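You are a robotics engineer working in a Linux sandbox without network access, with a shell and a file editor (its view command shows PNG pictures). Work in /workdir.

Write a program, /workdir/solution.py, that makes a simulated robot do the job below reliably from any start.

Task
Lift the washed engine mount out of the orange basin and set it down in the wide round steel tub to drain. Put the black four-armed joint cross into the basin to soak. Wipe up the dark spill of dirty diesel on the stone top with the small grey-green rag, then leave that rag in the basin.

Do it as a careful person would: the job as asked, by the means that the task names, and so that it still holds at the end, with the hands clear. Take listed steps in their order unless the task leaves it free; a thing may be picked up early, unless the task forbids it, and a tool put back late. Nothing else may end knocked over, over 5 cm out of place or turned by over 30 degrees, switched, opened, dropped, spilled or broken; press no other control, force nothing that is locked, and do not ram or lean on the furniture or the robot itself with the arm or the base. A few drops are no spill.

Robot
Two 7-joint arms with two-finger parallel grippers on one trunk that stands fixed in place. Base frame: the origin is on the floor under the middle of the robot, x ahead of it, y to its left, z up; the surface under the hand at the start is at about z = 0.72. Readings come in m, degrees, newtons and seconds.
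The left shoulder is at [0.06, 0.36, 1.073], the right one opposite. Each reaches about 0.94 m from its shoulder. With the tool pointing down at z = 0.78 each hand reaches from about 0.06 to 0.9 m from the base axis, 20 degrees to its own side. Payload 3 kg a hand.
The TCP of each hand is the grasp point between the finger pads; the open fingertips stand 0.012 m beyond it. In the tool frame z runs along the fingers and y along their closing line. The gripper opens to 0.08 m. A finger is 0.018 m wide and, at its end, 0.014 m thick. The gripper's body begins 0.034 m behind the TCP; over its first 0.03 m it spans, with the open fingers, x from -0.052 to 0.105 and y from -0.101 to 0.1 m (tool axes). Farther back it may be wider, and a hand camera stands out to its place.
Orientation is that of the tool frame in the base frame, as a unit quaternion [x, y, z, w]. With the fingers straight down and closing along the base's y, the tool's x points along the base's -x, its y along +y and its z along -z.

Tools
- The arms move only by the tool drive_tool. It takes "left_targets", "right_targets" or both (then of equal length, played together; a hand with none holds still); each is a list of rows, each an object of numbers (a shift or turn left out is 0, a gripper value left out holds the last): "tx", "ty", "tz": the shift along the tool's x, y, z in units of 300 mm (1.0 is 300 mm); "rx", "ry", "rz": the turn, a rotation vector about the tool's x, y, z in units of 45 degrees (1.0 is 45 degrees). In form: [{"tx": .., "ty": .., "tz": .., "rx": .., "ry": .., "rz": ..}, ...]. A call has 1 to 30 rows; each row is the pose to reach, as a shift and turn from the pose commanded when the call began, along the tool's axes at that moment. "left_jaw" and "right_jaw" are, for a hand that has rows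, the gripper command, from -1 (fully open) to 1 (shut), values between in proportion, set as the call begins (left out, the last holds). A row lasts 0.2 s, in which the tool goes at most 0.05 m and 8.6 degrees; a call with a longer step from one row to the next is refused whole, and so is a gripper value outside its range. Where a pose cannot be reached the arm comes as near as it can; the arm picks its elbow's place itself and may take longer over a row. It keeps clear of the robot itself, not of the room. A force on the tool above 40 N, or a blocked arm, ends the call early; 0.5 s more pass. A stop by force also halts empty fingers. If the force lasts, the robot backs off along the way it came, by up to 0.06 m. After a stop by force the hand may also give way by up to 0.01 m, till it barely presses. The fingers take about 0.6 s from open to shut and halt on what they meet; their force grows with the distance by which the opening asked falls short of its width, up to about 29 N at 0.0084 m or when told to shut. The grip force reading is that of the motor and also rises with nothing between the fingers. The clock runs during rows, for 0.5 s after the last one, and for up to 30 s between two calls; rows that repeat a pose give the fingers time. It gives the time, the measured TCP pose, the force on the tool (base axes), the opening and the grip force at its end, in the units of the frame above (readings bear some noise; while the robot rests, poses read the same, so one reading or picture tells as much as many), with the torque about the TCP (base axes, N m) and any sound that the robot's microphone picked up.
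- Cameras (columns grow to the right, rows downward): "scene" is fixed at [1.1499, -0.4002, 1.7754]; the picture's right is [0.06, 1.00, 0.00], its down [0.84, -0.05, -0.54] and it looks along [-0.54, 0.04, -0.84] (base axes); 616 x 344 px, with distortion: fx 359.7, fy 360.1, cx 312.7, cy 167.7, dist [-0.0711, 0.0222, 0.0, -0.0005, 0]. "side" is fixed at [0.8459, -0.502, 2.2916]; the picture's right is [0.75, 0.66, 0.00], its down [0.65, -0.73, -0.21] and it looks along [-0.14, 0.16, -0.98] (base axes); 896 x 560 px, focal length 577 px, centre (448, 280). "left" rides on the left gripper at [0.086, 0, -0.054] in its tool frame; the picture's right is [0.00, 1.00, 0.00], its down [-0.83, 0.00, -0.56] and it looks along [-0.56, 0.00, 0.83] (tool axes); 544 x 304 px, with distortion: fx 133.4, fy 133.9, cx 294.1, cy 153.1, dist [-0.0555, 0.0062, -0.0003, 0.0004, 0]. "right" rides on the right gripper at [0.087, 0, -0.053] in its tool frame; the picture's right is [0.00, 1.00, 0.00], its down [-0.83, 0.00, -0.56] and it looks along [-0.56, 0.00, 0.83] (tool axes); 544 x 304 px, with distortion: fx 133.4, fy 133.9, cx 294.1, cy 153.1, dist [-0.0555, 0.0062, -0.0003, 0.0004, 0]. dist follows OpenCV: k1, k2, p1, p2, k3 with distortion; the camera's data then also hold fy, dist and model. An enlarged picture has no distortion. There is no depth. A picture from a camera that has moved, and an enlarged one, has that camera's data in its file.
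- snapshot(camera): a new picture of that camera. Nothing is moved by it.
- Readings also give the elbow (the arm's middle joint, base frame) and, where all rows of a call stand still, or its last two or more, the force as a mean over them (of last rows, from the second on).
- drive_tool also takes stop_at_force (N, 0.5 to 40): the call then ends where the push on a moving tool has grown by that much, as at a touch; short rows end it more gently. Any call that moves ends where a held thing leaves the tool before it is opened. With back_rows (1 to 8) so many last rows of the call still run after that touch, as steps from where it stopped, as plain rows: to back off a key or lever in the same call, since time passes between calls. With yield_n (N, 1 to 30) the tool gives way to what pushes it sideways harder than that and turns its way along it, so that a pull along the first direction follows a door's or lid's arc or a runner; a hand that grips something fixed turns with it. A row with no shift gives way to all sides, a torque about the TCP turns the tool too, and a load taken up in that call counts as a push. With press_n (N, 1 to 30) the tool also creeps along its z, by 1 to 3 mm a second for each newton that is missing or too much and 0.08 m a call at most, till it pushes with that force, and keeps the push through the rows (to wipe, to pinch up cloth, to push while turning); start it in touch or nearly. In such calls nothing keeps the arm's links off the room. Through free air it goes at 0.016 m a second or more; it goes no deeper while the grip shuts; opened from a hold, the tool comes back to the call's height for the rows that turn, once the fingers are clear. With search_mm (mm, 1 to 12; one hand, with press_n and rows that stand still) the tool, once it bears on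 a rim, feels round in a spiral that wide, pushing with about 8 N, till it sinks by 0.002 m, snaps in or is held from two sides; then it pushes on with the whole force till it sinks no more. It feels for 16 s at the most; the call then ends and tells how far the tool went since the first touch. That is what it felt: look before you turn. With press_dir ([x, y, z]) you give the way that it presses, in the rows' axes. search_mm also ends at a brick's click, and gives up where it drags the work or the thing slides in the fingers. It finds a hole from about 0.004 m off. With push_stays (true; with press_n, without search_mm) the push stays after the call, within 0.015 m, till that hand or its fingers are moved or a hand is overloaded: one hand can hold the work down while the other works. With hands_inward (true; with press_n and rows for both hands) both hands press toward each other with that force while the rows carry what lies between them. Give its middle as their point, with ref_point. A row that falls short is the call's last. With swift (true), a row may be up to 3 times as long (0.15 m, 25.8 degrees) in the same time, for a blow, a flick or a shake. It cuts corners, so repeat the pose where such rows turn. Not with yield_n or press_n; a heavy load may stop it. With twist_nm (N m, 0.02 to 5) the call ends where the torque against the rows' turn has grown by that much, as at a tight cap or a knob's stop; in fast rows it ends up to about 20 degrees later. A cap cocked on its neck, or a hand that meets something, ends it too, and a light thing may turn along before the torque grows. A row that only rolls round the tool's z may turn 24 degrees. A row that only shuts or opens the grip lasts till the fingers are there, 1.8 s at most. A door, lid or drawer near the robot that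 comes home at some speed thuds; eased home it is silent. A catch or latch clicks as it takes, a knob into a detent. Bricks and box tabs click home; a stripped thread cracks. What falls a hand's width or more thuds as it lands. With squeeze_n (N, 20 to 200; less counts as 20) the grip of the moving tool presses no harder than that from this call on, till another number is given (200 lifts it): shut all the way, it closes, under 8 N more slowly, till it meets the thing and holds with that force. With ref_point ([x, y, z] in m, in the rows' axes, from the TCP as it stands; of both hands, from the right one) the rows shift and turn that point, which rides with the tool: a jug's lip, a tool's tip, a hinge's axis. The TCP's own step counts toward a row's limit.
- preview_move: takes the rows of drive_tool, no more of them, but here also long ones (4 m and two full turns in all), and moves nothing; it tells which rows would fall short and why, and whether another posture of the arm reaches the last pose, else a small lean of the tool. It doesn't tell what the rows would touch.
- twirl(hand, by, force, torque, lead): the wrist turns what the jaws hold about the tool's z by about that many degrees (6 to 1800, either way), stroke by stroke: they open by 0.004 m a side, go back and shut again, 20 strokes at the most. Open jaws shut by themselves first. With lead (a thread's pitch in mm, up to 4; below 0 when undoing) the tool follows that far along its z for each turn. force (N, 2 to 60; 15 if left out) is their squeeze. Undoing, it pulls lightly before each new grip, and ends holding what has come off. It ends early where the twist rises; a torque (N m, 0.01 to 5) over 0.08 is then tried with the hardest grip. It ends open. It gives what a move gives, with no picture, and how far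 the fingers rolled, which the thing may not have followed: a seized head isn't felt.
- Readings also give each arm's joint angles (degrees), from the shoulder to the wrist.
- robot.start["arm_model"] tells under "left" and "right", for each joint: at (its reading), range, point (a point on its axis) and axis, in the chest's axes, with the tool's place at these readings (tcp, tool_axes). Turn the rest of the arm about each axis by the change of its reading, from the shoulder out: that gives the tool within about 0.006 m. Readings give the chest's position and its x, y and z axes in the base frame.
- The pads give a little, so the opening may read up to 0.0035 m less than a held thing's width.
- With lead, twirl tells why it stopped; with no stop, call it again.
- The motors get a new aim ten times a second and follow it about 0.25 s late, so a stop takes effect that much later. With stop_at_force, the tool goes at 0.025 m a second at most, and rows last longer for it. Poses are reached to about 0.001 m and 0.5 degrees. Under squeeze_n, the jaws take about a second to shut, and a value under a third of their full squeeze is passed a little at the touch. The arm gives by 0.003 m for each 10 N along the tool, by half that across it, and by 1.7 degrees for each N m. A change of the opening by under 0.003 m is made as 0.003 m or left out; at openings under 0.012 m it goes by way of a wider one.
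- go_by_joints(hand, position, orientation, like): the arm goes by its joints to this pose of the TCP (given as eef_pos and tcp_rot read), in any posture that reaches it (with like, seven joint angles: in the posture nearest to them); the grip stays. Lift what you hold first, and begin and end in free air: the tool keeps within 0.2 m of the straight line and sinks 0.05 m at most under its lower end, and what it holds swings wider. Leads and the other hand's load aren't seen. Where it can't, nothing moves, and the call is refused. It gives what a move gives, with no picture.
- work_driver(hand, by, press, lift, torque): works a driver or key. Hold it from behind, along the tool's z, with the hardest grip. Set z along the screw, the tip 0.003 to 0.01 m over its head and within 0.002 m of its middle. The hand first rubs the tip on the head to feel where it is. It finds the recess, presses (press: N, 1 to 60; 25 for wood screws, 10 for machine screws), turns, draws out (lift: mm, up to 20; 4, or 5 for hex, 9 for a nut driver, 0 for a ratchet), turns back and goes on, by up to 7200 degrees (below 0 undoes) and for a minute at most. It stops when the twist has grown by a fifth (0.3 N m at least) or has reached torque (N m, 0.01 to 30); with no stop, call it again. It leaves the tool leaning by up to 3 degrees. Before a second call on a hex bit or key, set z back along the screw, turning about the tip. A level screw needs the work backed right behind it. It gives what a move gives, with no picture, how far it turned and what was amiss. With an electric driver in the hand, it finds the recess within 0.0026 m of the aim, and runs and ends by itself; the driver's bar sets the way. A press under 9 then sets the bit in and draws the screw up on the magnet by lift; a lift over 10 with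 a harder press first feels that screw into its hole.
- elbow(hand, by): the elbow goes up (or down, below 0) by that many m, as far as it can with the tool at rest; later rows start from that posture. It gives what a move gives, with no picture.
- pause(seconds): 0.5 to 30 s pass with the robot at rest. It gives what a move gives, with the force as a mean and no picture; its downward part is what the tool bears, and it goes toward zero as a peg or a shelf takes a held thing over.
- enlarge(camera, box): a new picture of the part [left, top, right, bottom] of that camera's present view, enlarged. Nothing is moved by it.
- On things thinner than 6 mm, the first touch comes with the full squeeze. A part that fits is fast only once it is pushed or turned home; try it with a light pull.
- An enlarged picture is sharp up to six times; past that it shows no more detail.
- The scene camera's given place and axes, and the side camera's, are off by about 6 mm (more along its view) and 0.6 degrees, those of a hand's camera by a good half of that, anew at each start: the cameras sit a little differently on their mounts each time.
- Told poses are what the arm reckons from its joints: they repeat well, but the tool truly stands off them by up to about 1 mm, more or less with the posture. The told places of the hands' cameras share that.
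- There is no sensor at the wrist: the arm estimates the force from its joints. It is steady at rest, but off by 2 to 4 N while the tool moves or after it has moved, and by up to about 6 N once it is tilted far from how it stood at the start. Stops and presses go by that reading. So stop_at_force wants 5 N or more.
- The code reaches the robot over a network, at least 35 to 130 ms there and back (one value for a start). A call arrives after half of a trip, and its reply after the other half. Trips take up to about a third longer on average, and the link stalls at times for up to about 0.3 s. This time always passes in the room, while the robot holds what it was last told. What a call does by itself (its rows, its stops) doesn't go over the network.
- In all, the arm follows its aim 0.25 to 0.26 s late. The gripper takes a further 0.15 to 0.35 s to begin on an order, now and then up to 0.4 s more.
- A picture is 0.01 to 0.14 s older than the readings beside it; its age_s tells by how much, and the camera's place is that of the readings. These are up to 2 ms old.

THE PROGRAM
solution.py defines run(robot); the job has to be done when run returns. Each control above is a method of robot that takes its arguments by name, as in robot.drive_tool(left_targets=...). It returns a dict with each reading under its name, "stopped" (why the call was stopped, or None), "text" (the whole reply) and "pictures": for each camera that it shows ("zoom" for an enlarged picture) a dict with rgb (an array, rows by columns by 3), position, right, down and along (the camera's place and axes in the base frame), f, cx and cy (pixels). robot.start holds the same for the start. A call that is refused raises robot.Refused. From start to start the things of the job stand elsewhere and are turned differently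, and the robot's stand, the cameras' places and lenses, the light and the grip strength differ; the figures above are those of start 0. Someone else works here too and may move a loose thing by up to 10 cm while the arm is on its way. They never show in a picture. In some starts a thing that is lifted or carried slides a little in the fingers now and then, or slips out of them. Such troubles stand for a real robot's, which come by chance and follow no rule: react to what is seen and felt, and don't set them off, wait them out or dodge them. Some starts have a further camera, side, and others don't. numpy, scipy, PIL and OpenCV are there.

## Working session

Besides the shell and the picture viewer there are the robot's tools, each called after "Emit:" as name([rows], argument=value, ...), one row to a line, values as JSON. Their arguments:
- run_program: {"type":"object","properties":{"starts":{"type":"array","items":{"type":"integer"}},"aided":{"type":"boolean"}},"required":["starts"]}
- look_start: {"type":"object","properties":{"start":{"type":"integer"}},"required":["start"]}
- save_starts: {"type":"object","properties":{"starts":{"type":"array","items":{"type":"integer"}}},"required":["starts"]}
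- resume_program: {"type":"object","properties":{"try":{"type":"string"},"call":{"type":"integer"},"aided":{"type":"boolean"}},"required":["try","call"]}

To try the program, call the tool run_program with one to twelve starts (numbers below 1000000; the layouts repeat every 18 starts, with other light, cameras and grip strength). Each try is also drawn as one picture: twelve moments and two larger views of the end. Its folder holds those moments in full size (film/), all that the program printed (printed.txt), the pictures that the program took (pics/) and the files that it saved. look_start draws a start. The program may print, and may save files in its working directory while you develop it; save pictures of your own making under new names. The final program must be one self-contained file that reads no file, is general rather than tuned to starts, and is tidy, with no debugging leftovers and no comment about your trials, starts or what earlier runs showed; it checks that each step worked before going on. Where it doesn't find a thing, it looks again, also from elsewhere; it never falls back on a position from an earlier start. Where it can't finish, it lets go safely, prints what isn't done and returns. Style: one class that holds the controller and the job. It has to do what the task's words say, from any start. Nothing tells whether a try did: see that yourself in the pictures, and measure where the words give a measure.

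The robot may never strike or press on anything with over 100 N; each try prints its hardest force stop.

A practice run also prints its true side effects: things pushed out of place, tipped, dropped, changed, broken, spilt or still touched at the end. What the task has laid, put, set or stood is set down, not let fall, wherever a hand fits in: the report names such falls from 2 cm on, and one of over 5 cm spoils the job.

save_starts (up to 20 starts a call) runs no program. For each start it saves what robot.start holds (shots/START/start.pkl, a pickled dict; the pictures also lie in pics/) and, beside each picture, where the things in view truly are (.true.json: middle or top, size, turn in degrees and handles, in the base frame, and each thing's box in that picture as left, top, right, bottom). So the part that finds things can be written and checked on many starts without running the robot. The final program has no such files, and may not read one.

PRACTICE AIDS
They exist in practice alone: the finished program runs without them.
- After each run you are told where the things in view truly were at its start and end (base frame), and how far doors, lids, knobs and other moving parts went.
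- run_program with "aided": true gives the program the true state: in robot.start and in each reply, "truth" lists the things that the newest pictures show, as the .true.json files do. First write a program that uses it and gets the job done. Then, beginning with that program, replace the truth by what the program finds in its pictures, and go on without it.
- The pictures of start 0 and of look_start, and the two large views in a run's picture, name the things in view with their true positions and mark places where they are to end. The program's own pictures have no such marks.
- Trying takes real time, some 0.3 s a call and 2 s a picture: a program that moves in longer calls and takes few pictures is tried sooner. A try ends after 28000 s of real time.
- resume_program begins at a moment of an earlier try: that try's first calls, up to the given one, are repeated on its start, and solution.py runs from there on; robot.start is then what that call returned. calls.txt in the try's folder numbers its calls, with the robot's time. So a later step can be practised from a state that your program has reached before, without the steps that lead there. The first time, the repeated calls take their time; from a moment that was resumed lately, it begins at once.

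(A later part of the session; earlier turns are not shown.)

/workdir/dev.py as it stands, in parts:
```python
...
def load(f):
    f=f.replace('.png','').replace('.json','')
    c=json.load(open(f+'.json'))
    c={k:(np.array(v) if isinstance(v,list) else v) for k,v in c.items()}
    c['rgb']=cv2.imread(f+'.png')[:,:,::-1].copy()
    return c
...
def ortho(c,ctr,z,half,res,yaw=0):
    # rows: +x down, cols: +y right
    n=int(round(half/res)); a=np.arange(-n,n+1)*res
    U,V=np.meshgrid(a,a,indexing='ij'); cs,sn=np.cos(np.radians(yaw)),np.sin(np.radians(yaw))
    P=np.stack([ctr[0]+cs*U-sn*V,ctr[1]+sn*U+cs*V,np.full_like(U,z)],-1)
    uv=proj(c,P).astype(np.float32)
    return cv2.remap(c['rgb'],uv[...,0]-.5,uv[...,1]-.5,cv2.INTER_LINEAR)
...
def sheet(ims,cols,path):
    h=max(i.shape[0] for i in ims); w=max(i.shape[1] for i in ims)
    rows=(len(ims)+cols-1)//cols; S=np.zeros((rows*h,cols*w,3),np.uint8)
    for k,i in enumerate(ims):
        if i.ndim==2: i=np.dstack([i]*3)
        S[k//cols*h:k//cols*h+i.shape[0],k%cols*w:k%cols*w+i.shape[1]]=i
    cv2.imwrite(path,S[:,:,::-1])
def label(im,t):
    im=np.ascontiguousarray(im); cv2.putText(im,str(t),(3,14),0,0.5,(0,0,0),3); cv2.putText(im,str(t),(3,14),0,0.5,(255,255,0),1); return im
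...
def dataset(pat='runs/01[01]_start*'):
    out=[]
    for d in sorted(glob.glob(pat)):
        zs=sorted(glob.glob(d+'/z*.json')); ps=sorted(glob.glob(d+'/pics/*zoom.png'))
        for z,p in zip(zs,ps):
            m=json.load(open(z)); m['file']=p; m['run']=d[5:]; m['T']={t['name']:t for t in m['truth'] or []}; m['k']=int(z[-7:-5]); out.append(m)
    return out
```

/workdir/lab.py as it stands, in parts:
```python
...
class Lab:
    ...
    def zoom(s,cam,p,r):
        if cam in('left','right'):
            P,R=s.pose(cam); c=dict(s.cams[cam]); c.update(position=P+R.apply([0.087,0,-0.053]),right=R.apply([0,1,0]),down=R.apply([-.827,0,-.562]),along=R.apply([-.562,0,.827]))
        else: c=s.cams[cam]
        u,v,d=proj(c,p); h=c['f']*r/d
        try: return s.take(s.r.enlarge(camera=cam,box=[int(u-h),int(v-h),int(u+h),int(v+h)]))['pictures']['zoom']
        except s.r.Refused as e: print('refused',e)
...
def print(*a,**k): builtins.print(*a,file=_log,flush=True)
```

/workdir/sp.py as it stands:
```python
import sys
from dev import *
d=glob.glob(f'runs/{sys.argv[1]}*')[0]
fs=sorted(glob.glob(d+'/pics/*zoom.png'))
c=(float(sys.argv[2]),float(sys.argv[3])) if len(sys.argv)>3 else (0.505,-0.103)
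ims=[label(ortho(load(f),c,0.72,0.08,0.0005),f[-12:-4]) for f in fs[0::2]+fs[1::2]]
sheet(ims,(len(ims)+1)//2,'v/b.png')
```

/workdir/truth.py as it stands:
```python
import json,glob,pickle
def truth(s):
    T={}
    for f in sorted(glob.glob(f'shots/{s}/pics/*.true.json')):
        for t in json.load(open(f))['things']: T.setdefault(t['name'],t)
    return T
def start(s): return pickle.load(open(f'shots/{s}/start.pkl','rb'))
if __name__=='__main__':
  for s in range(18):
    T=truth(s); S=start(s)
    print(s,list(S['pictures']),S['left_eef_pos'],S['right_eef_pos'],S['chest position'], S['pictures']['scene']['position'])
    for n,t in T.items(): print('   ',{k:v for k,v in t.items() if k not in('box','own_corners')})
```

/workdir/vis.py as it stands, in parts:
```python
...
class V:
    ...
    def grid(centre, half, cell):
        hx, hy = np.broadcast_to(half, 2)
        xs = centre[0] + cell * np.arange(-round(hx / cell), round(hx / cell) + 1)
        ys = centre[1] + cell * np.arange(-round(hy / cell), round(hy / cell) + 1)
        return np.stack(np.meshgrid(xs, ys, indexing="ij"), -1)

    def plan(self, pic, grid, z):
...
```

View /workdir/start0/pics/000_scene.png

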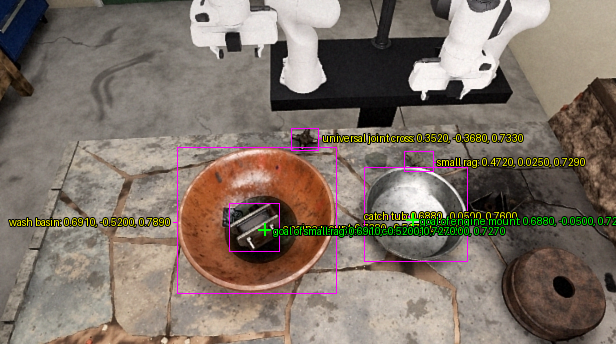

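View /workdir/start0/pics/000_side.png

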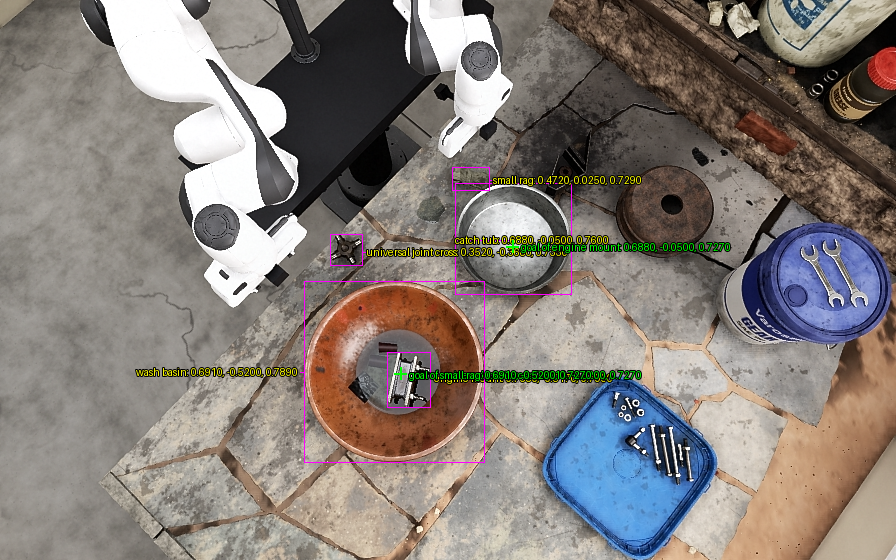

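```bash
cd /workdir && cat > t6.py <<'E'
from dev import *
from truth import *
for s in range(18):
    T=truth(s)
    print(s,' '.join(f"{n.split()[-1]}:({t['centre'][0]:.3f},{t['centre'][1]:.3f}"+(f",{t['yaw']:.0f})" if 'yaw' in t and t['yaw'] is not None else ')') for n,t in T.items() if n in('wash basin','catch tub','small rag','universal joint cross','mount bracket')))
print(truth(0).keys())
D=dataset()
import collections
print(collections.Counter((d['tag'],d['cam']) for d in D))
ims=[]
for d in D:
    if d['tag']=='rag' and d['cam']=='left':
        s=int(d['run'].split('start')[1]); r=np.array(truth(s)['small rag']['centre'])
        ims.append(label(ortho(load(d['file']),r+[0,-.06,0],0.725,0.16,0.001),d['run']))
sheet(ims,5,'v/a.png')
E
python t6.py
```

```text
0 tub:(0.688,-0.050,4) cross:(0.352,-0.368,163) basin:(0.691,-0.520,-90) rag:(0.472,0.025)
1 tub:(0.716,-0.238,82) cross:(0.428,-0.315,40) basin:(0.570,-0.688,-90) rag:(0.422,-0.025) bracket:(0.550,0.079,-90)
2 tub:(0.675,-0.213,-2) cross:(0.451,-0.314,0) basin:(0.620,-0.634,-90) rag:(0.472,0.025) bracket:(0.600,0.132,-90)
3 tub:(0.700,-0.270,-90) cross:(0.388,-0.344,155) basin:(0.570,-0.660,-90) rag:(0.422,0.025) bracket:(0.550,0.106,-90)
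4 tub:(0.732,-0.209,-177) cross:(0.396,-0.384,104) basin:(0.670,-0.690,-90) rag:(0.522,0.025)
5 tub:(0.704,-0.020,90) cross:(0.340,-0.273,-90) basin:(0.570,-0.463,-90) rag:(0.422,0.025)
6 tub:(0.674,-0.148,90) cross:(0.390,-0.540,111) basin:(0.709,-0.620,-90) rag:(0.422,-0.075) bracket:(0.689,0.147,-90)
7 tub:(0.800,-0.080,-90) cross:(0.301,-0.194,-30) basin:(0.670,-0.470,-90) rag:(0.422,0.075)
8 tub:(0.731,-0.036,170) cross:(0.354,-0.286,138) basin:(0.706,-0.470,-90) rag:(0.472,0.075)
9 tub:(0.799,-0.189,98) cross:(0.426,-0.530,-139) basin:(0.750,-0.620,-90) rag:(0.522,-0.075)
10 tub:(0.656,-0.250,-85) cross:(0.340,-0.469,-90) basin:(0.570,-0.659,-90) rag:(0.422,0.025)
11 tub:(0.700,-0.162,-90) cross:(0.364,-0.239,-77) basin:(0.570,-0.552,-90) rag:(0.422,0.025) bracket:(0.550,0.215,-90)
12 tub:(0.702,-0.128,90) cross:(0.455,-0.287,-118) basin:(0.570,-0.601,-90) rag:(0.422,0.075) bracket:(0.550,0.166,-90)
13 tub:(0.750,-0.220,-90) cross:(0.485,-0.267,-22) basin:(0.620,-0.610,-90) rag:(0.472,0.025)
14 tub:(0.700,-0.132,-90) cross:(0.340,-0.332,-90) basin:(0.570,-0.522,-90) rag:(0.422,-0.025) bracket:(0.550,0.245,-90)
15 tub:(0.831,-0.080,-90) cross:(0.328,-0.387,111) basin:(0.701,-0.470,-90) rag:(0.422,0.075)
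16 tub:(0.825,-0.180,-90) cross:(0.358,-0.508,-34) basin:(0.695,-0.570,-90) rag:(0.422,-0.025)
17 tub:(0.708,-0.181,-5) cross:(0.341,-0.334,166) basin:(0.570,-0.648,-90) rag:(0.422,-0.025) bracket:(0.550,0.119,-90)
dict_keys(['engine mount', 'catch tub', 'universal joint cross', 'wash basin', 'small rag'])
Counter({('survey', 'right'): 45, ('cross', 'right'): 32, ('mount', 'right'): 30, ('basin', 'right'): 28, ('rag', 'right'): 28, ('rag', 'left'): 15, ('rag', 'scene'): 15, ('mount', 'scene'): 15, ('mount_tub', 'right'): 15, ('spill', 'right'): 14, ('spill', 'scene'): 14, ('spill', 'left'): 14})
```

View /workdir/v/a.png

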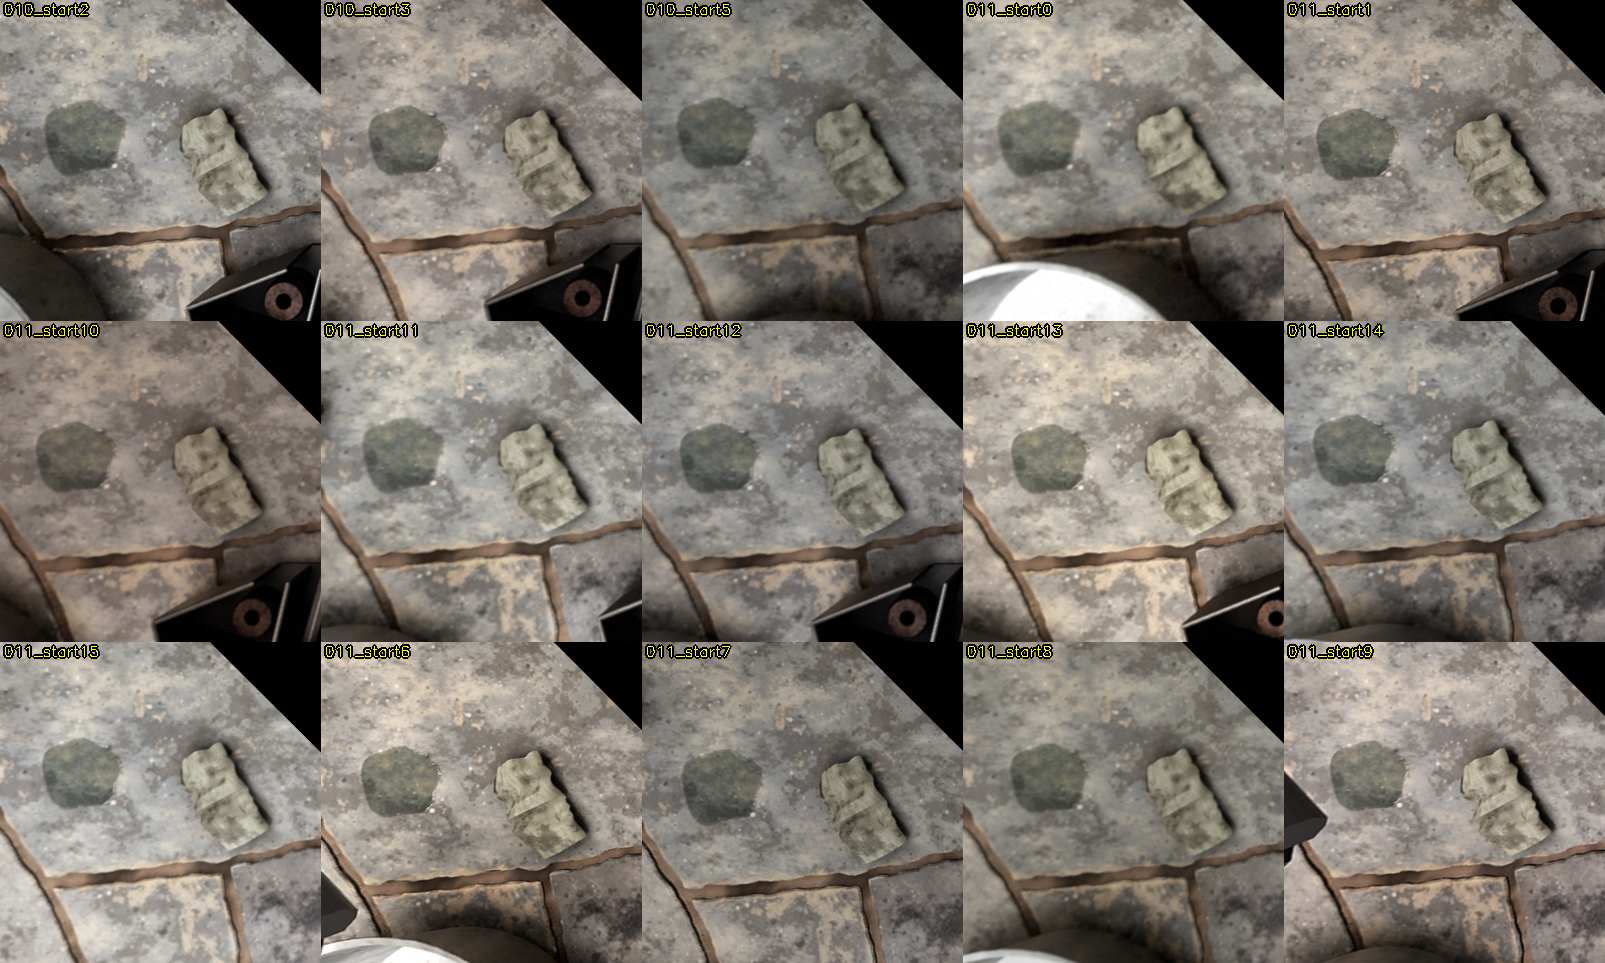

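```bash
cd /workdir && python sp.py 009 && cat runs/009_start4/printed.txt | head -70; cat > t6.py <<'E'
from dev import *
D=dataset()
ims=[]
for d in D:
    if d['tag']=='basin':
        b=np.array(d['T']['wash basin']['centre'])
        ims.append(label(ortho(load(d['file']),b,0.735,0.125,0.001),d['run']))
sheet(ims,6,'v/a.png')
E
python t6.py
```

```text
back         t=23.8 p=[0.5051, -0.1028, 0.7503] F=[-1.4, 0.7, 1.1] Tq=[-0.11, -0.25, 0.33] o=0.0044 g=33.8 stop=None
low          t=25.3 p=[0.5045, -0.103, 0.7339] F=[-1.2, 1.6, 1.1] Tq=[-0.14, -0.11, 0.28] o=0.0044 g=34.6 stop=None
jaw          t=28.1 p=[0.5045, -0.1031, 0.7339] F=[-0.9, 1.7, 0.5] Tq=[-0.13, -0.07, 0.22] o=0.0801 g=0.1 stop=None
up           t=29.2 p=[0.5053, -0.1036, 0.7692] F=[-1.3, 1.5, -0.2] Tq=[-0.17, -0.05, 0.06] o=0.0801 g=0.1 stop=None
jaw          t=31.2 p=[0.5054, -0.1035, 0.7695] F=[-1.2, 1.5, -0.2] Tq=[-0.15, -0.06, 0.06] o=0.0121 g=0.1 stop=None
touch        t=33.6 p=[0.5056, -0.1027, 0.7357] F=[0.5, 0.8, 2.5] Tq=[-0.04, 0.14, 0.01] o=0.0121 g=0.0 stop=stopped in row 9 (right hand): the force on the tool changed by as much as was asked; the commanded pose now lies on the row's line, as far along as the tool got
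wipe         t=38.8 p=[0.5042, -0.1036, 0.735] F=[-0.3, -2.8, 6.0] Tq=[-0.02, -0.08, 0.13] o=0.0121 g=0.7 stop=None
wipe         t=43.9 p=[0.506, -0.1032, 0.7353] F=[1.4, -3.4, 7.2] Tq=[-0.01, 0.06, 0.15] o=0.0121 g=0.3 stop=None
up           t=45.2 p=[0.5038, -0.1032, 0.7782] F=[-0.8, -1.0, 0.1] Tq=[0.21, -0.03, 0.14] o=0.0121 g=0.2 stop=None
jaw          t=47.6 p=[0.5041, -0.1028, 0.7785] F=[-1.0, -0.8, 0.2] Tq=[0.18, -0.08, 0.12] o=0.0801 g=0.2 stop=None
   rag [0.504, -0.114, 0.725] [[0.564, -0.097, 0.721], [0.454, -0.082, 0.722], [0.448, -0.129, 0.72], [0.555, -0.146, 0.721]] 0.737 0.25
back         t=48.8 p=[0.5039, -0.1138, 0.7502] F=[-0.6, 0.3, 1.4] Tq=[0.02, -0.03, 0.19] o=0.0801 g=0.0 stop=None
touch        t=50.5 p=[0.5035, -0.1138, 0.7322] F=[-0.7, 0.3, 3.3] Tq=[0.09, 0.1, 0.19] o=0.0801 g=0.1 stop=stopped in row 6 (right hand): the force on the tool passed its limit at 40 N (the readings are from after the stop); the commanded pose is now the measured one
jaw          t=57.0 p=[0.5035, -0.1138, 0.7325] F=[-0.2, 0.0, 0.5] Tq=[0.02, 0.03, 0.14] o=0.0062 g=18.5 stop=None
up           t=59.8 p=[0.5355, 0.0669, 0.87] F=[0.1, 1.2, 0.1] Tq=[-0.13, -0.03, 0.07] o=0.0059 g=18.9 stop=None
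   rag [0.536, 0.067, 0.865] [[0.59, 0.081, 0.852], [0.5, 0.097, 0.858], [0.488, 0.055, 0.85], [0.578, 0.038, 0.857]] 0.887 0.15
back         t=62.8 p=[0.5054, -0.1027, 0.7495] F=[-0.3, 2.2, 1.4] Tq=[-0.19, -0.05, 0.2] o=0.0059 g=18.7 stop=None
low          t=64.2 p=[0.5046, -0.1033, 0.7332] F=[-0.2, -0.3, 0.9] Tq=[0.06, -0.07, 0.21] o=0.0059 g=18.7 stop=None
jaw          t=66.7 p=[0.5045, -0.1031, 0.7333] F=[-0.3, -0.3, 0.8] Tq=[0.05, -0.08, 0.21] o=0.0799 g=0.1 stop=None
up           t=67.7 p=[0.5056, -0.1033, 0.7697] F=[0.4, 0.0, 1.2] Tq=[0.15, 0.06, 0.1] o=0.0799 g=0.0 stop=None
jaw          t=70.1 p=[0.5054, -0.1034, 0.77] F=[0.7, 0.7, 1.3] Tq=[0.1, 0.08, 0.1] o=0.0121 g=0.0 stop=None
touch        t=72.7 p=[0.5055, -0.1024, 0.7355] F=[-2.0, -0.2, 4.2] Tq=[-0.09, -0.07, 0.18] o=0.0121 g=0.6 stop=stopped in row 10 (right hand): the force on the tool changed by as much as was asked; the commanded pose now lies on the row's line, as far along as the tool got
wipe         t=77.8 p=[0.5052, -0.104, 0.7352] F=[-1.7, -1.5, 4.9] Tq=[-0.01, -0.07, 0.16] o=0.0121 g=0.7 stop=None
wipe         t=82.8 p=[0.5048, -0.1022, 0.7354] F=[0.0, -2.0, 4.9] Tq=[0.11, -0.02, 0.22] o=0.0121 g=0.3 stop=None
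up           t=84.1 p=[0.505, -0.1034, 0.7778] F=[-0.1, 0.7, 0.3] Tq=[-0.04, 0.15, 0.11] o=0.0121 g=0.1 stop=None
jaw          t=86.3 p=[0.5049, -0.1031, 0.7789] F=[0.1, 1.1, 1.2] Tq=[0.0, 0.18, 0.1] o=0.0799 g=0.1 stop=None
   rag [0.506, -0.107, 0.725] [[0.565, -0.09, 0.72], [0.454, -0.077, 0.72], [0.451, -0.126, 0.72], [0.556, -0.139, 0.721]] 0.738 0.25
back         t=87.3 p=[0.5061, -0.1066, 0.7497] F=[-1.2, -0.1, 0.0] Tq=[0.04, -0.03, 0.07] o=0.0799 g=0.1 stop=None
touch        t=89.0 p=[0.5051, -0.1066, 0.7321] F=[-0.4, 0.8, 0.9] Tq=[-0.06, 0.07, 0.14] o=0.0799 g=0.0 stop=stopped in row 5 (right hand): the force on the tool changed by as much as was asked; the commanded pose now lies on the row's line, as far along as the tool got
jaw          t=95.4 p=[0.506, -0.1075, 0.7323] F=[-0.5, 1.0, 1.2] Tq=[-0.13, 0.05, 0.11] o=0.0062 g=14.7 stop=None
up           t=98.1 p=[0.5347, 0.0674, 0.8696] F=[0.9, -0.1, -0.7] Tq=[-0.01, 0.09, 0.1] o=0.0062 g=14.0 stop=None
   rag [0.534, 0.067, 0.864] [[0.586, 0.085, 0.852], [0.495, 0.096, 0.856], [0.488, 0.05, 0.845], [0.578, 0.04, 0.858]] 0.886 0.16
back         t=101.0 p=[0.5051, -0.1025, 0.7509] F=[-0.4, 0.9, 1.5] Tq=[-0.01, 0.01, 0.06] o=0.0062 g=14.4 stop=None
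low          t=102.5 p=[0.5054, -0.103, 0.7335] F=[0.1, 0.3, 2.8] Tq=[-0.01, -0.06, 0.07] o=0.0062 g=14.1 stop=None
jaw          t=104.9 p=[0.5054, -0.1037, 0.7326] F=[-1.1, 1.3, 0.2] Tq=[-0.05, -0.15, 0.07] o=0.0794 g=0.1 stop=None
up           t=105.9 p=[0.504, -0.1026, 0.7704] F=[-0.8, 0.5, 1.2] Tq=[0.15, -0.05, 0.1] o=0.0794 g=0.0 stop=None
jaw          t=108.2 p=[0.504, -0.1026, 0.7702] F=[-1.0, 0.8, 1.2] Tq=[0.12, -0.06, 0.11] o=0.0119 g=0.0 stop=None
touch        t=110.8 p=[0.5052, -0.1026, 0.7356] F=[0.8, 1.9, 4.4] Tq=[-0.02, 0.06, 0.08] o=0.0119 g=0.5 stop=stopped in row 10 (right hand): the force on the tool changed by as much as was asked; the commanded pose now lies on the row's line, as far along as the tool got
wipe         t=115.8 p=[0.5054, -0.1041, 0.7355] F=[-0.4, -0.5, 4.5] Tq=[0.0, 0.01, 0.25] o=0.0119 g=0.1 stop=None
wipe         t=120.9 p=[0.5057, -0.1029, 0.7354] F=[0.3, -1.7, 4.7] Tq=[0.04, 0.03, 0.1] o=0.0119 g=0.7 stop=None
up           t=122.1 p=[0.5039, -0.1027, 0.7782] F=[-0.3, -0.4, 0.4] Tq=[0.16, -0.02, -0.05] o=0.0119 g=0.0 stop=None
jaw          t=124.8 p=[0.5039, -0.1027, 0.7781] F=[-0.4, -0.4, 0.3] Tq=[0.16, -0.03, -0.06] o=0.0801 g=0.1 stop=None
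   rag [0.505, -0.105, 0.725] [[0.565, -0.087, 0.72], [0.453, -0.073, 0.722], [0.449, -0.123, 0.722], [0.555, -0.136, 0.721]] 0.735 0.26
back         t=125.8 p=[0.5052, -0.1042, 0.7505] F=[0.2, 0.1, 0.9] Tq=[0.06, 0.07, 0.16] o=0.0801 g=0.1 stop=None
touch        t=127.5 p=[0.5049, -0.1056, 0.7322] F=[-0.7, 1.2, 2.8] Tq=[-0.04, 0.13, 0.08] o=0.0799 g=0.1 stop=stopped in row 6 (right hand): the force on the tool passed its limit at 40 N (the readings are from after the stop); the commanded pose is now the measured one
jaw          t=131.2 p=[0.505, -0.1057, 0.7325] F=[0.3, 0.8, 0.6] Tq=[0.04, 0.1, -0.02] o=0.0053 g=35.3 stop=None
up           t=133.8 p=[0.5347, 0.0674, 0.8695] F=[0.3, -0.2, 0.9] Tq=[0.02, -0.08, 0.09] o=0.0053 g=35.1 stop=None
   rag [0.533, 0.066, 0.864] [[0.589, 0.078, 0.855], [0.497, 0.098, 0.856], [0.482, 0.056, 0.852], [0.572, 0.035, 0.856]] 0.886 0.15
```

View /workdir/v/b.png

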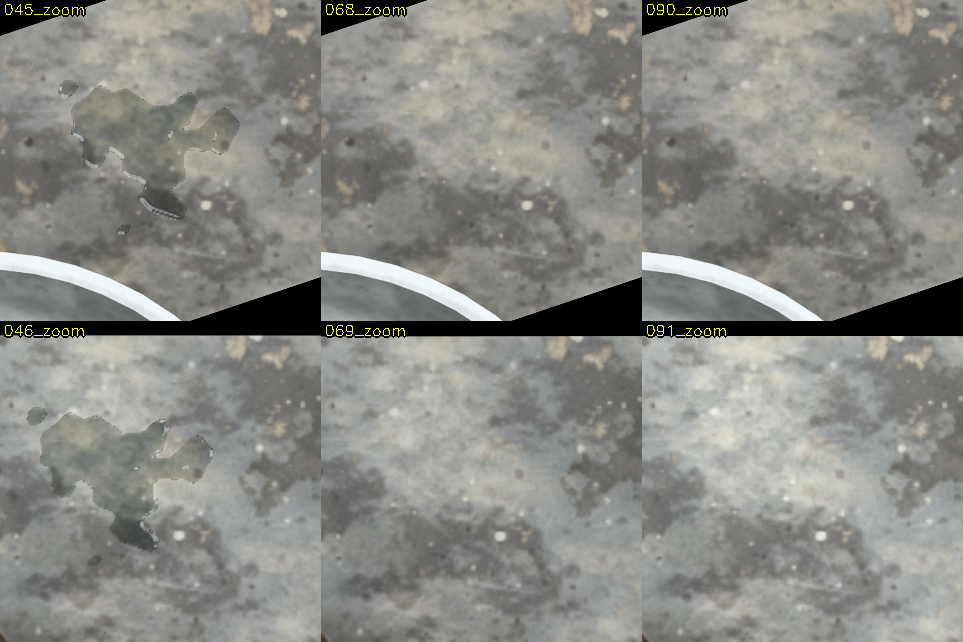

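View /workdir/v/a.png

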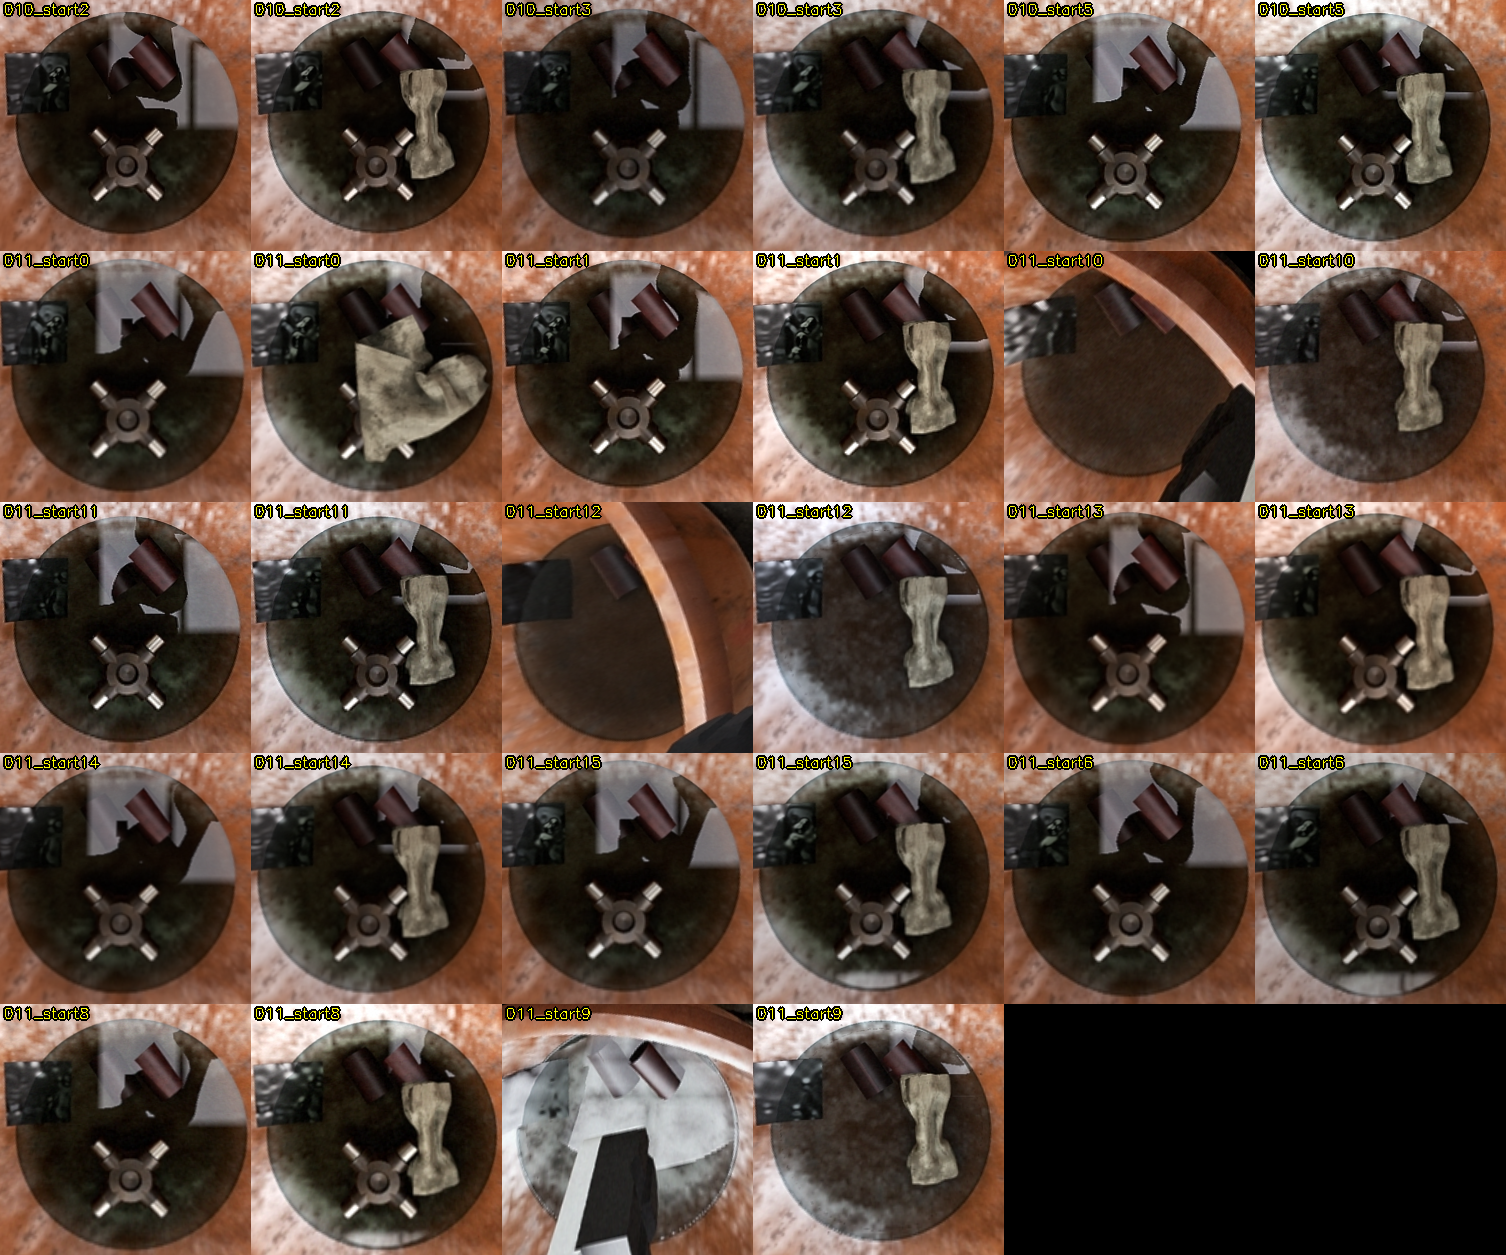

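```bash
cd /workdir && cat > t6.py <<'E'
from dev import *
from truth import *
from vis import V
v=V()
D=dataset()
for cam,tag in (('left','rag'),('scene','rag'),('right','survey'),('right','rag')):
  print(cam,tag)
  for d in D:
    if d['tag']==tag and d['cam']==cam:
        if tag=='survey' and d['k']!=3: continue
        s=int(d['run'].split('start')[1]); r=np.array(truth(s)['small rag']['centre'])[:2]; sp=r+[-0.017,-0.128]
        if cam=='right' and tag=='rag' and d['pos'][2]<0.95: continue
        g=v.grid(r+[0,-.06],0.14,0.002); rgb,seen=v.plan(load(d['file']),g,0.725)
        L=np.log(rgb+8); F=np.dstack([L[...,1]-.5*(L[...,0]+L[...,2]),L[...,0]-L[...,2],L.mean(2)])
        F-=np.median(F[seen],0)
        a=np.linalg.norm(g-r,axis=2)<0.018; b=np.linalg.norm(g-sp,axis=2)<0.024
        c=(np.linalg.norm(g-r,axis=2)>0.07)&(np.linalg.norm(g-sp,axis=2)>0.055)&(g[...,0]<r[0]+0.04)&seen
        Fs=cv2.GaussianBlur(F,(0,0),1.5)
        print(' %-12s'%d['run'],'rag',F[a].mean(0).round(3),'spill',F[b].mean(0).round(3),'stone sd',Fs[c].std(0).round(3),'max',Fs[c][:,0].max().round(3), 'slope',np.polyfit(Fs[c][:,1],Fs[c][:,0],1)[0].round(2))
E
python t6.py
```

```text
left rag
 010_start2   rag [0.039 0.065 0.052] spill [ 0.039 -0.01  -0.301] stone sd [0.004 0.023 0.114] max 0.011 slope 0.09
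 010_start3   rag [ 0.041  0.076 -0.052] spill [ 0.04  -0.007 -0.249] stone sd [0.004 0.024 0.108] max 0.014 slope 0.11
 010_start5   rag [0.044 0.07  0.02 ] spill [ 0.033 -0.009 -0.184] stone sd [0.005 0.023 0.124] max 0.041 slope 0.09
 011_start0   rag [0.043 0.08  0.023] spill [ 0.036 -0.001 -0.216] stone sd [0.004 0.024 0.135] max 0.03 slope 0.09
 011_start1   rag [ 0.04   0.076 -0.06 ] spill [ 0.037 -0.001 -0.192] stone sd [0.004 0.023 0.118] max 0.035 slope 0.08
 011_start10  rag [ 0.042  0.074 -0.013] spill [ 0.034  0.002 -0.212] stone sd [0.005 0.022 0.116] max 0.031 slope 0.1
 011_start11  rag [ 0.042  0.072 -0.013] spill [ 0.036 -0.01  -0.3  ] stone sd [0.004 0.024 0.115] max 0.019 slope 0.12
 011_start12  rag [ 0.042  0.074 -0.   ] spill [ 0.037 -0.009 -0.233] stone sd [0.004 0.025 0.112] max 0.026 slope 0.1
 011_start13  rag [ 0.042  0.071 -0.036] spill [ 0.04  -0.005 -0.307] stone sd [0.004 0.022 0.098] max 0.012 slope 0.08
 011_start14  rag [0.045 0.073 0.025] spill [ 0.026 -0.01  -0.127] stone sd [0.006 0.023 0.131] max 0.041 slope 0.09
 011_start15  rag [ 0.043  0.082 -0.116] spill [ 0.034 -0.005 -0.31 ] stone sd [0.004 0.023 0.11 ] max 0.018 slope 0.09
 011_start6   rag [0.042 0.074 0.043] spill [ 0.04  -0.009 -0.163] stone sd [0.003 0.022 0.131] max 0.012 slope 0.07
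 011_start7   rag [ 0.042  0.078 -0.049] spill [ 0.04  -0.001 -0.247] stone sd [0.004 0.025 0.11 ] max 0.015 slope 0.11
 011_start8   rag [0.041 0.069 0.031] spill [ 0.041 -0.01  -0.255] stone sd [0.003 0.024 0.111] max 0.01 slope 0.07
 011_start9   rag [0.039 0.062 0.021] spill [ 0.039 -0.008 -0.271] stone sd [0.005 0.02  0.211] max 0.01 slope 0.08
scene rag
 010_start2   rag [ 0.045  0.107 -0.125] spill [ 0.008 -0.006 -0.078] stone sd [0.011 0.037 0.195] max 0.056 slope 0.07
 010_start3   rag [ 0.029  0.071 -0.314] spill [ 0.028 -0.018 -0.286] stone sd [0.007 0.029 0.262] max 0.041 slope 0.07
 010_start5   rag [ 0.044  0.09  -0.056] spill [ 0.035  0.013 -0.217] stone sd [0.004 0.025 0.106] max 0.015 slope 0.07
 011_start0   rag [ 0.045  0.113 -0.17 ] spill [ 0.028  0.029 -0.202] stone sd [0.005 0.027 0.152] max 0.04 slope 0.03
 011_start1   rag [ 0.026  0.052 -0.056] spill [ 0.012 -0.014 -0.059] stone sd [0.007 0.025 0.169] max 0.042 slope -0.02
 011_start10  rag [ 0.043  0.08  -0.011] spill [ 0.027  0.009 -0.096] stone sd [0.006 0.022 0.133] max 0.038 slope 0.05
 011_start11  rag [ 0.047  0.107 -0.226] spill [ 0.032  0.017 -0.205] stone sd [0.005 0.023 0.128] max 0.037 slope 0.08
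 011_start12  rag [ 0.037  0.079 -0.004] spill [ 0.017 -0.001 -0.092] stone sd [0.007 0.026 0.479] max 0.042 slope 0.02
 011_start13  rag [ 0.045  0.094 -0.115] spill [ 0.029  0.005 -0.129] stone sd [0.005 0.021 0.129] max 0.039 slope 0.04
 011_start14  rag [ 0.042  0.085 -0.045] spill [ 0.018  0.005 -0.04 ] stone sd [0.007 0.025 0.157] max 0.044 slope 0.02
 011_start15  rag [ 0.044  0.08  -0.033] spill [ 0.032  0.006 -0.162] stone sd [0.005 0.022 0.123] max 0.034 slope 0.04
 011_start6   rag [ 0.047  0.106 -0.132] spill [ 0.032  0.011 -0.144] stone sd [0.004 0.023 0.137] max 0.036 slope 0.05
 011_start7   rag [ 0.047  0.107 -0.514] spill [ 0.041 -0.01  -0.251] stone sd [0.004 0.024 0.12 ] max 0.013 slope 0.09
 011_start8   rag [ 0.045  0.099 -0.081] spill [ 0.036  0.024 -0.245] stone sd [0.004 0.024 0.116] max 0.02 slope 0.06
 011_start9   rag [ 0.011 -0.     0.077] spill [ 0.007 -0.024  0.088] stone sd [0.008 0.023 0.171] max 0.048 slope 0.04
right survey
 010_start2   rag [ 0.045  0.086 -0.053] spill [ 0.025 -0.027 -0.22 ] stone sd [0.004 0.024 0.125] max 0.022 slope 0.07
 010_start3   rag [ 0.045  0.085 -0.089] spill [ 0.006 -0.064  0.071] stone sd [0.004 0.022 0.119] max 0.025 slope 0.05
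 010_start5   rag [ 0.047  0.086 -0.007] spill [ 0.    -0.065  0.172] stone sd [0.005 0.025 0.131] max 0.039 slope 0.04
 011_start0   rag [ 0.048  0.094 -0.066] spill [ 0.024 -0.03  -0.115] stone sd [0.004 0.027 0.139] max 0.025 slope 0.08
 011_start1   rag [ 0.046  0.087 -0.068] spill [ 0.026 -0.031 -0.125] stone sd [0.003 0.021 0.122] max 0.025 slope 0.05
 011_start10  rag [ 0.043  0.082 -0.04 ] spill [ 0.002 -0.065  0.118] stone sd [0.005 0.022 0.12 ] max 0.037 slope 0.05
 011_start11  rag [ 0.045  0.089 -0.047] spill [ 0.006 -0.072  0.142] stone sd [0.005 0.026 0.117] max 0.019 slope 0.08
 011_start12  rag [ 0.045  0.084 -0.047] spill [ 0.009 -0.063  0.109] stone sd [0.004 0.027 0.115] max 0.017 slope 0.08
 011_start13  rag [ 0.042  0.08  -0.079] spill [ 0.021 -0.029 -0.092] stone sd [0.004 0.021 0.115] max 0.032 slope 0.05
 011_start14  rag [0.046 0.083 0.008] spill [ 0.022 -0.034 -0.011] stone sd [0.005 0.024 0.133] max 0.037 slope 0.05
 011_start15  rag [ 0.046  0.093 -0.119] spill [ 0.009 -0.046  0.024] stone sd [0.004 0.022 0.127] max 0.029 slope 0.02
 011_start6   rag [0.045 0.085 0.052] spill [ 0.035 -0.014 -0.09 ] stone sd [0.004 0.025 0.143] max 0.033 slope 0.04
 011_start7   rag [ 0.046  0.09  -0.102] spill [ 0.008 -0.068  0.107] stone sd [0.004 0.025 0.115] max 0.014 slope 0.07
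 011_start8   rag [0.042 0.078 0.006] spill [ 0.025 -0.037 -0.072] stone sd [0.004 0.024 0.117] max 0.012 slope 0.07
 011_start9   rag [ 0.041  0.071 -0.01 ] spill [ 0.038 -0.005 -0.258] stone sd [0.004 0.02  0.112] max 0.011 slope 0.08
right rag
 010_start2   rag [ 0.048  0.096 -0.035] spill [ 0.016 -0.052 -0.06 ] stone sd [0.003 0.025 0.12 ] max 0.02 slope 0.03
 010_start3   rag [ 0.047  0.096 -0.112] spill [ 0.016 -0.052 -0.027] stone sd [0.004 0.024 0.117] max 0.031 slope 0.04
 010_start5   rag [ 0.046  0.088 -0.021] spill [ 0.011 -0.056  0.081] stone sd [0.004 0.024 0.127] max 0.031 slope 0.04
 011_start0   rag [ 0.049  0.101 -0.003] spill [ 0.014 -0.053  0.061] stone sd [0.004 0.027 0.133] max 0.034 slope 0.04
 011_start1   rag [ 0.048  0.094 -0.102] spill [ 0.015 -0.049 -0.015] stone sd [0.003 0.024 0.12 ] max 0.032 slope 0.04
 011_start10  rag [ 0.045  0.09  -0.048] spill [ 0.011 -0.056  0.024] stone sd [0.004 0.024 0.111] max 0.024 slope 0.04
 011_start11  rag [ 0.046  0.096 -0.102] spill [ 0.017 -0.054 -0.012] stone sd [0.004 0.025 0.116] max 0.015 slope 0.06
 011_start12  rag [ 0.048  0.09  -0.079] spill [ 0.018 -0.058 -0.023] stone sd [0.004 0.026 0.115] max 0.015 slope 0.06
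 011_start13  rag [ 0.047  0.098 -0.104] spill [ 0.016 -0.049 -0.018] stone sd [0.004 0.025 0.106] max 0.033 slope 0.04
 011_start14  rag [ 0.046  0.085 -0.001] spill [ 0.015 -0.059  0.073] stone sd [0.004 0.025 0.128] max 0.03 slope 0.04
 011_start15  rag [ 0.047  0.095 -0.11 ] spill [ 0.014 -0.044  0.004] stone sd [0.005 0.025 0.125] max 0.038 slope 0.03
 011_start6   rag [0.047 0.093 0.014] spill [ 0.011 -0.063  0.126] stone sd [0.004 0.025 0.124] max 0.037 slope 0.02
 011_start8   rag [ 0.046  0.087 -0.005] spill [ 0.016 -0.067  0.059] stone sd [0.003 0.025 0.117] max 0.012 slope 0.05
 011_start9   rag [ 0.048  0.095 -0.07 ] spill [ 0.019 -0.053 -0.003] stone sd [0.004 0.024 0.114] max 0.02 slope 0.04
```

```bash
cd /workdir && cat > t6.py <<'E'
from dev import *
from truth import *
from vis import V
v=V()
D=dataset()
def maps(pic,c,half=0.14,cell=0.002):
    g=v.grid(c,half,cell); rgb,seen=v.plan(pic,g,0.725)
    L=np.log(cv2.GaussianBlur(rgb,(0,0),1.2)+8); F=np.dstack([L[...,1]-.5*(L[...,0]+L[...,2]),L[...,0]-L[...,2],L.mean(2)])
    F-=np.median(F[seen],0)
    im=lambda a,s:np.dstack([np.clip(64+a*s,0,255).astype(np.uint8)]*3)
    return cv2.resize(np.hstack([rgb.astype(np.uint8),im(F[...,0],4000),im(F[...,1],1500)]),None,fx=1.25,fy=1.25)
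ims=[]
for cam,tag in (('left','rag'),('scene','rag'),('right','survey')):
  n=0
  for d in D:
    if d['tag']==tag and d['cam']==cam:
        if tag=='survey' and d['k']!=3: continue
        s=int(d['run'].split('start')[1]); r=np.array(truth(s)['small rag']['centre'])[:2]
        if s in (0,1,9,14,7,10): ims.append(label(maps(load(d['file']),r+[0.03,-.06]),d['run']+cam))
for f in sorted(glob.glob('runs/009*/pics/*zoom.png'))[:4]+sorted(glob.glob('runs/009*/pics/*right.png'))[-2:]:
    ims.append(label(maps(load(f),(0.505,-0.103)),f[-14:]))
sheet(ims,3,'v/a.png')
E
python t6.py
```

```text
(no output)
```

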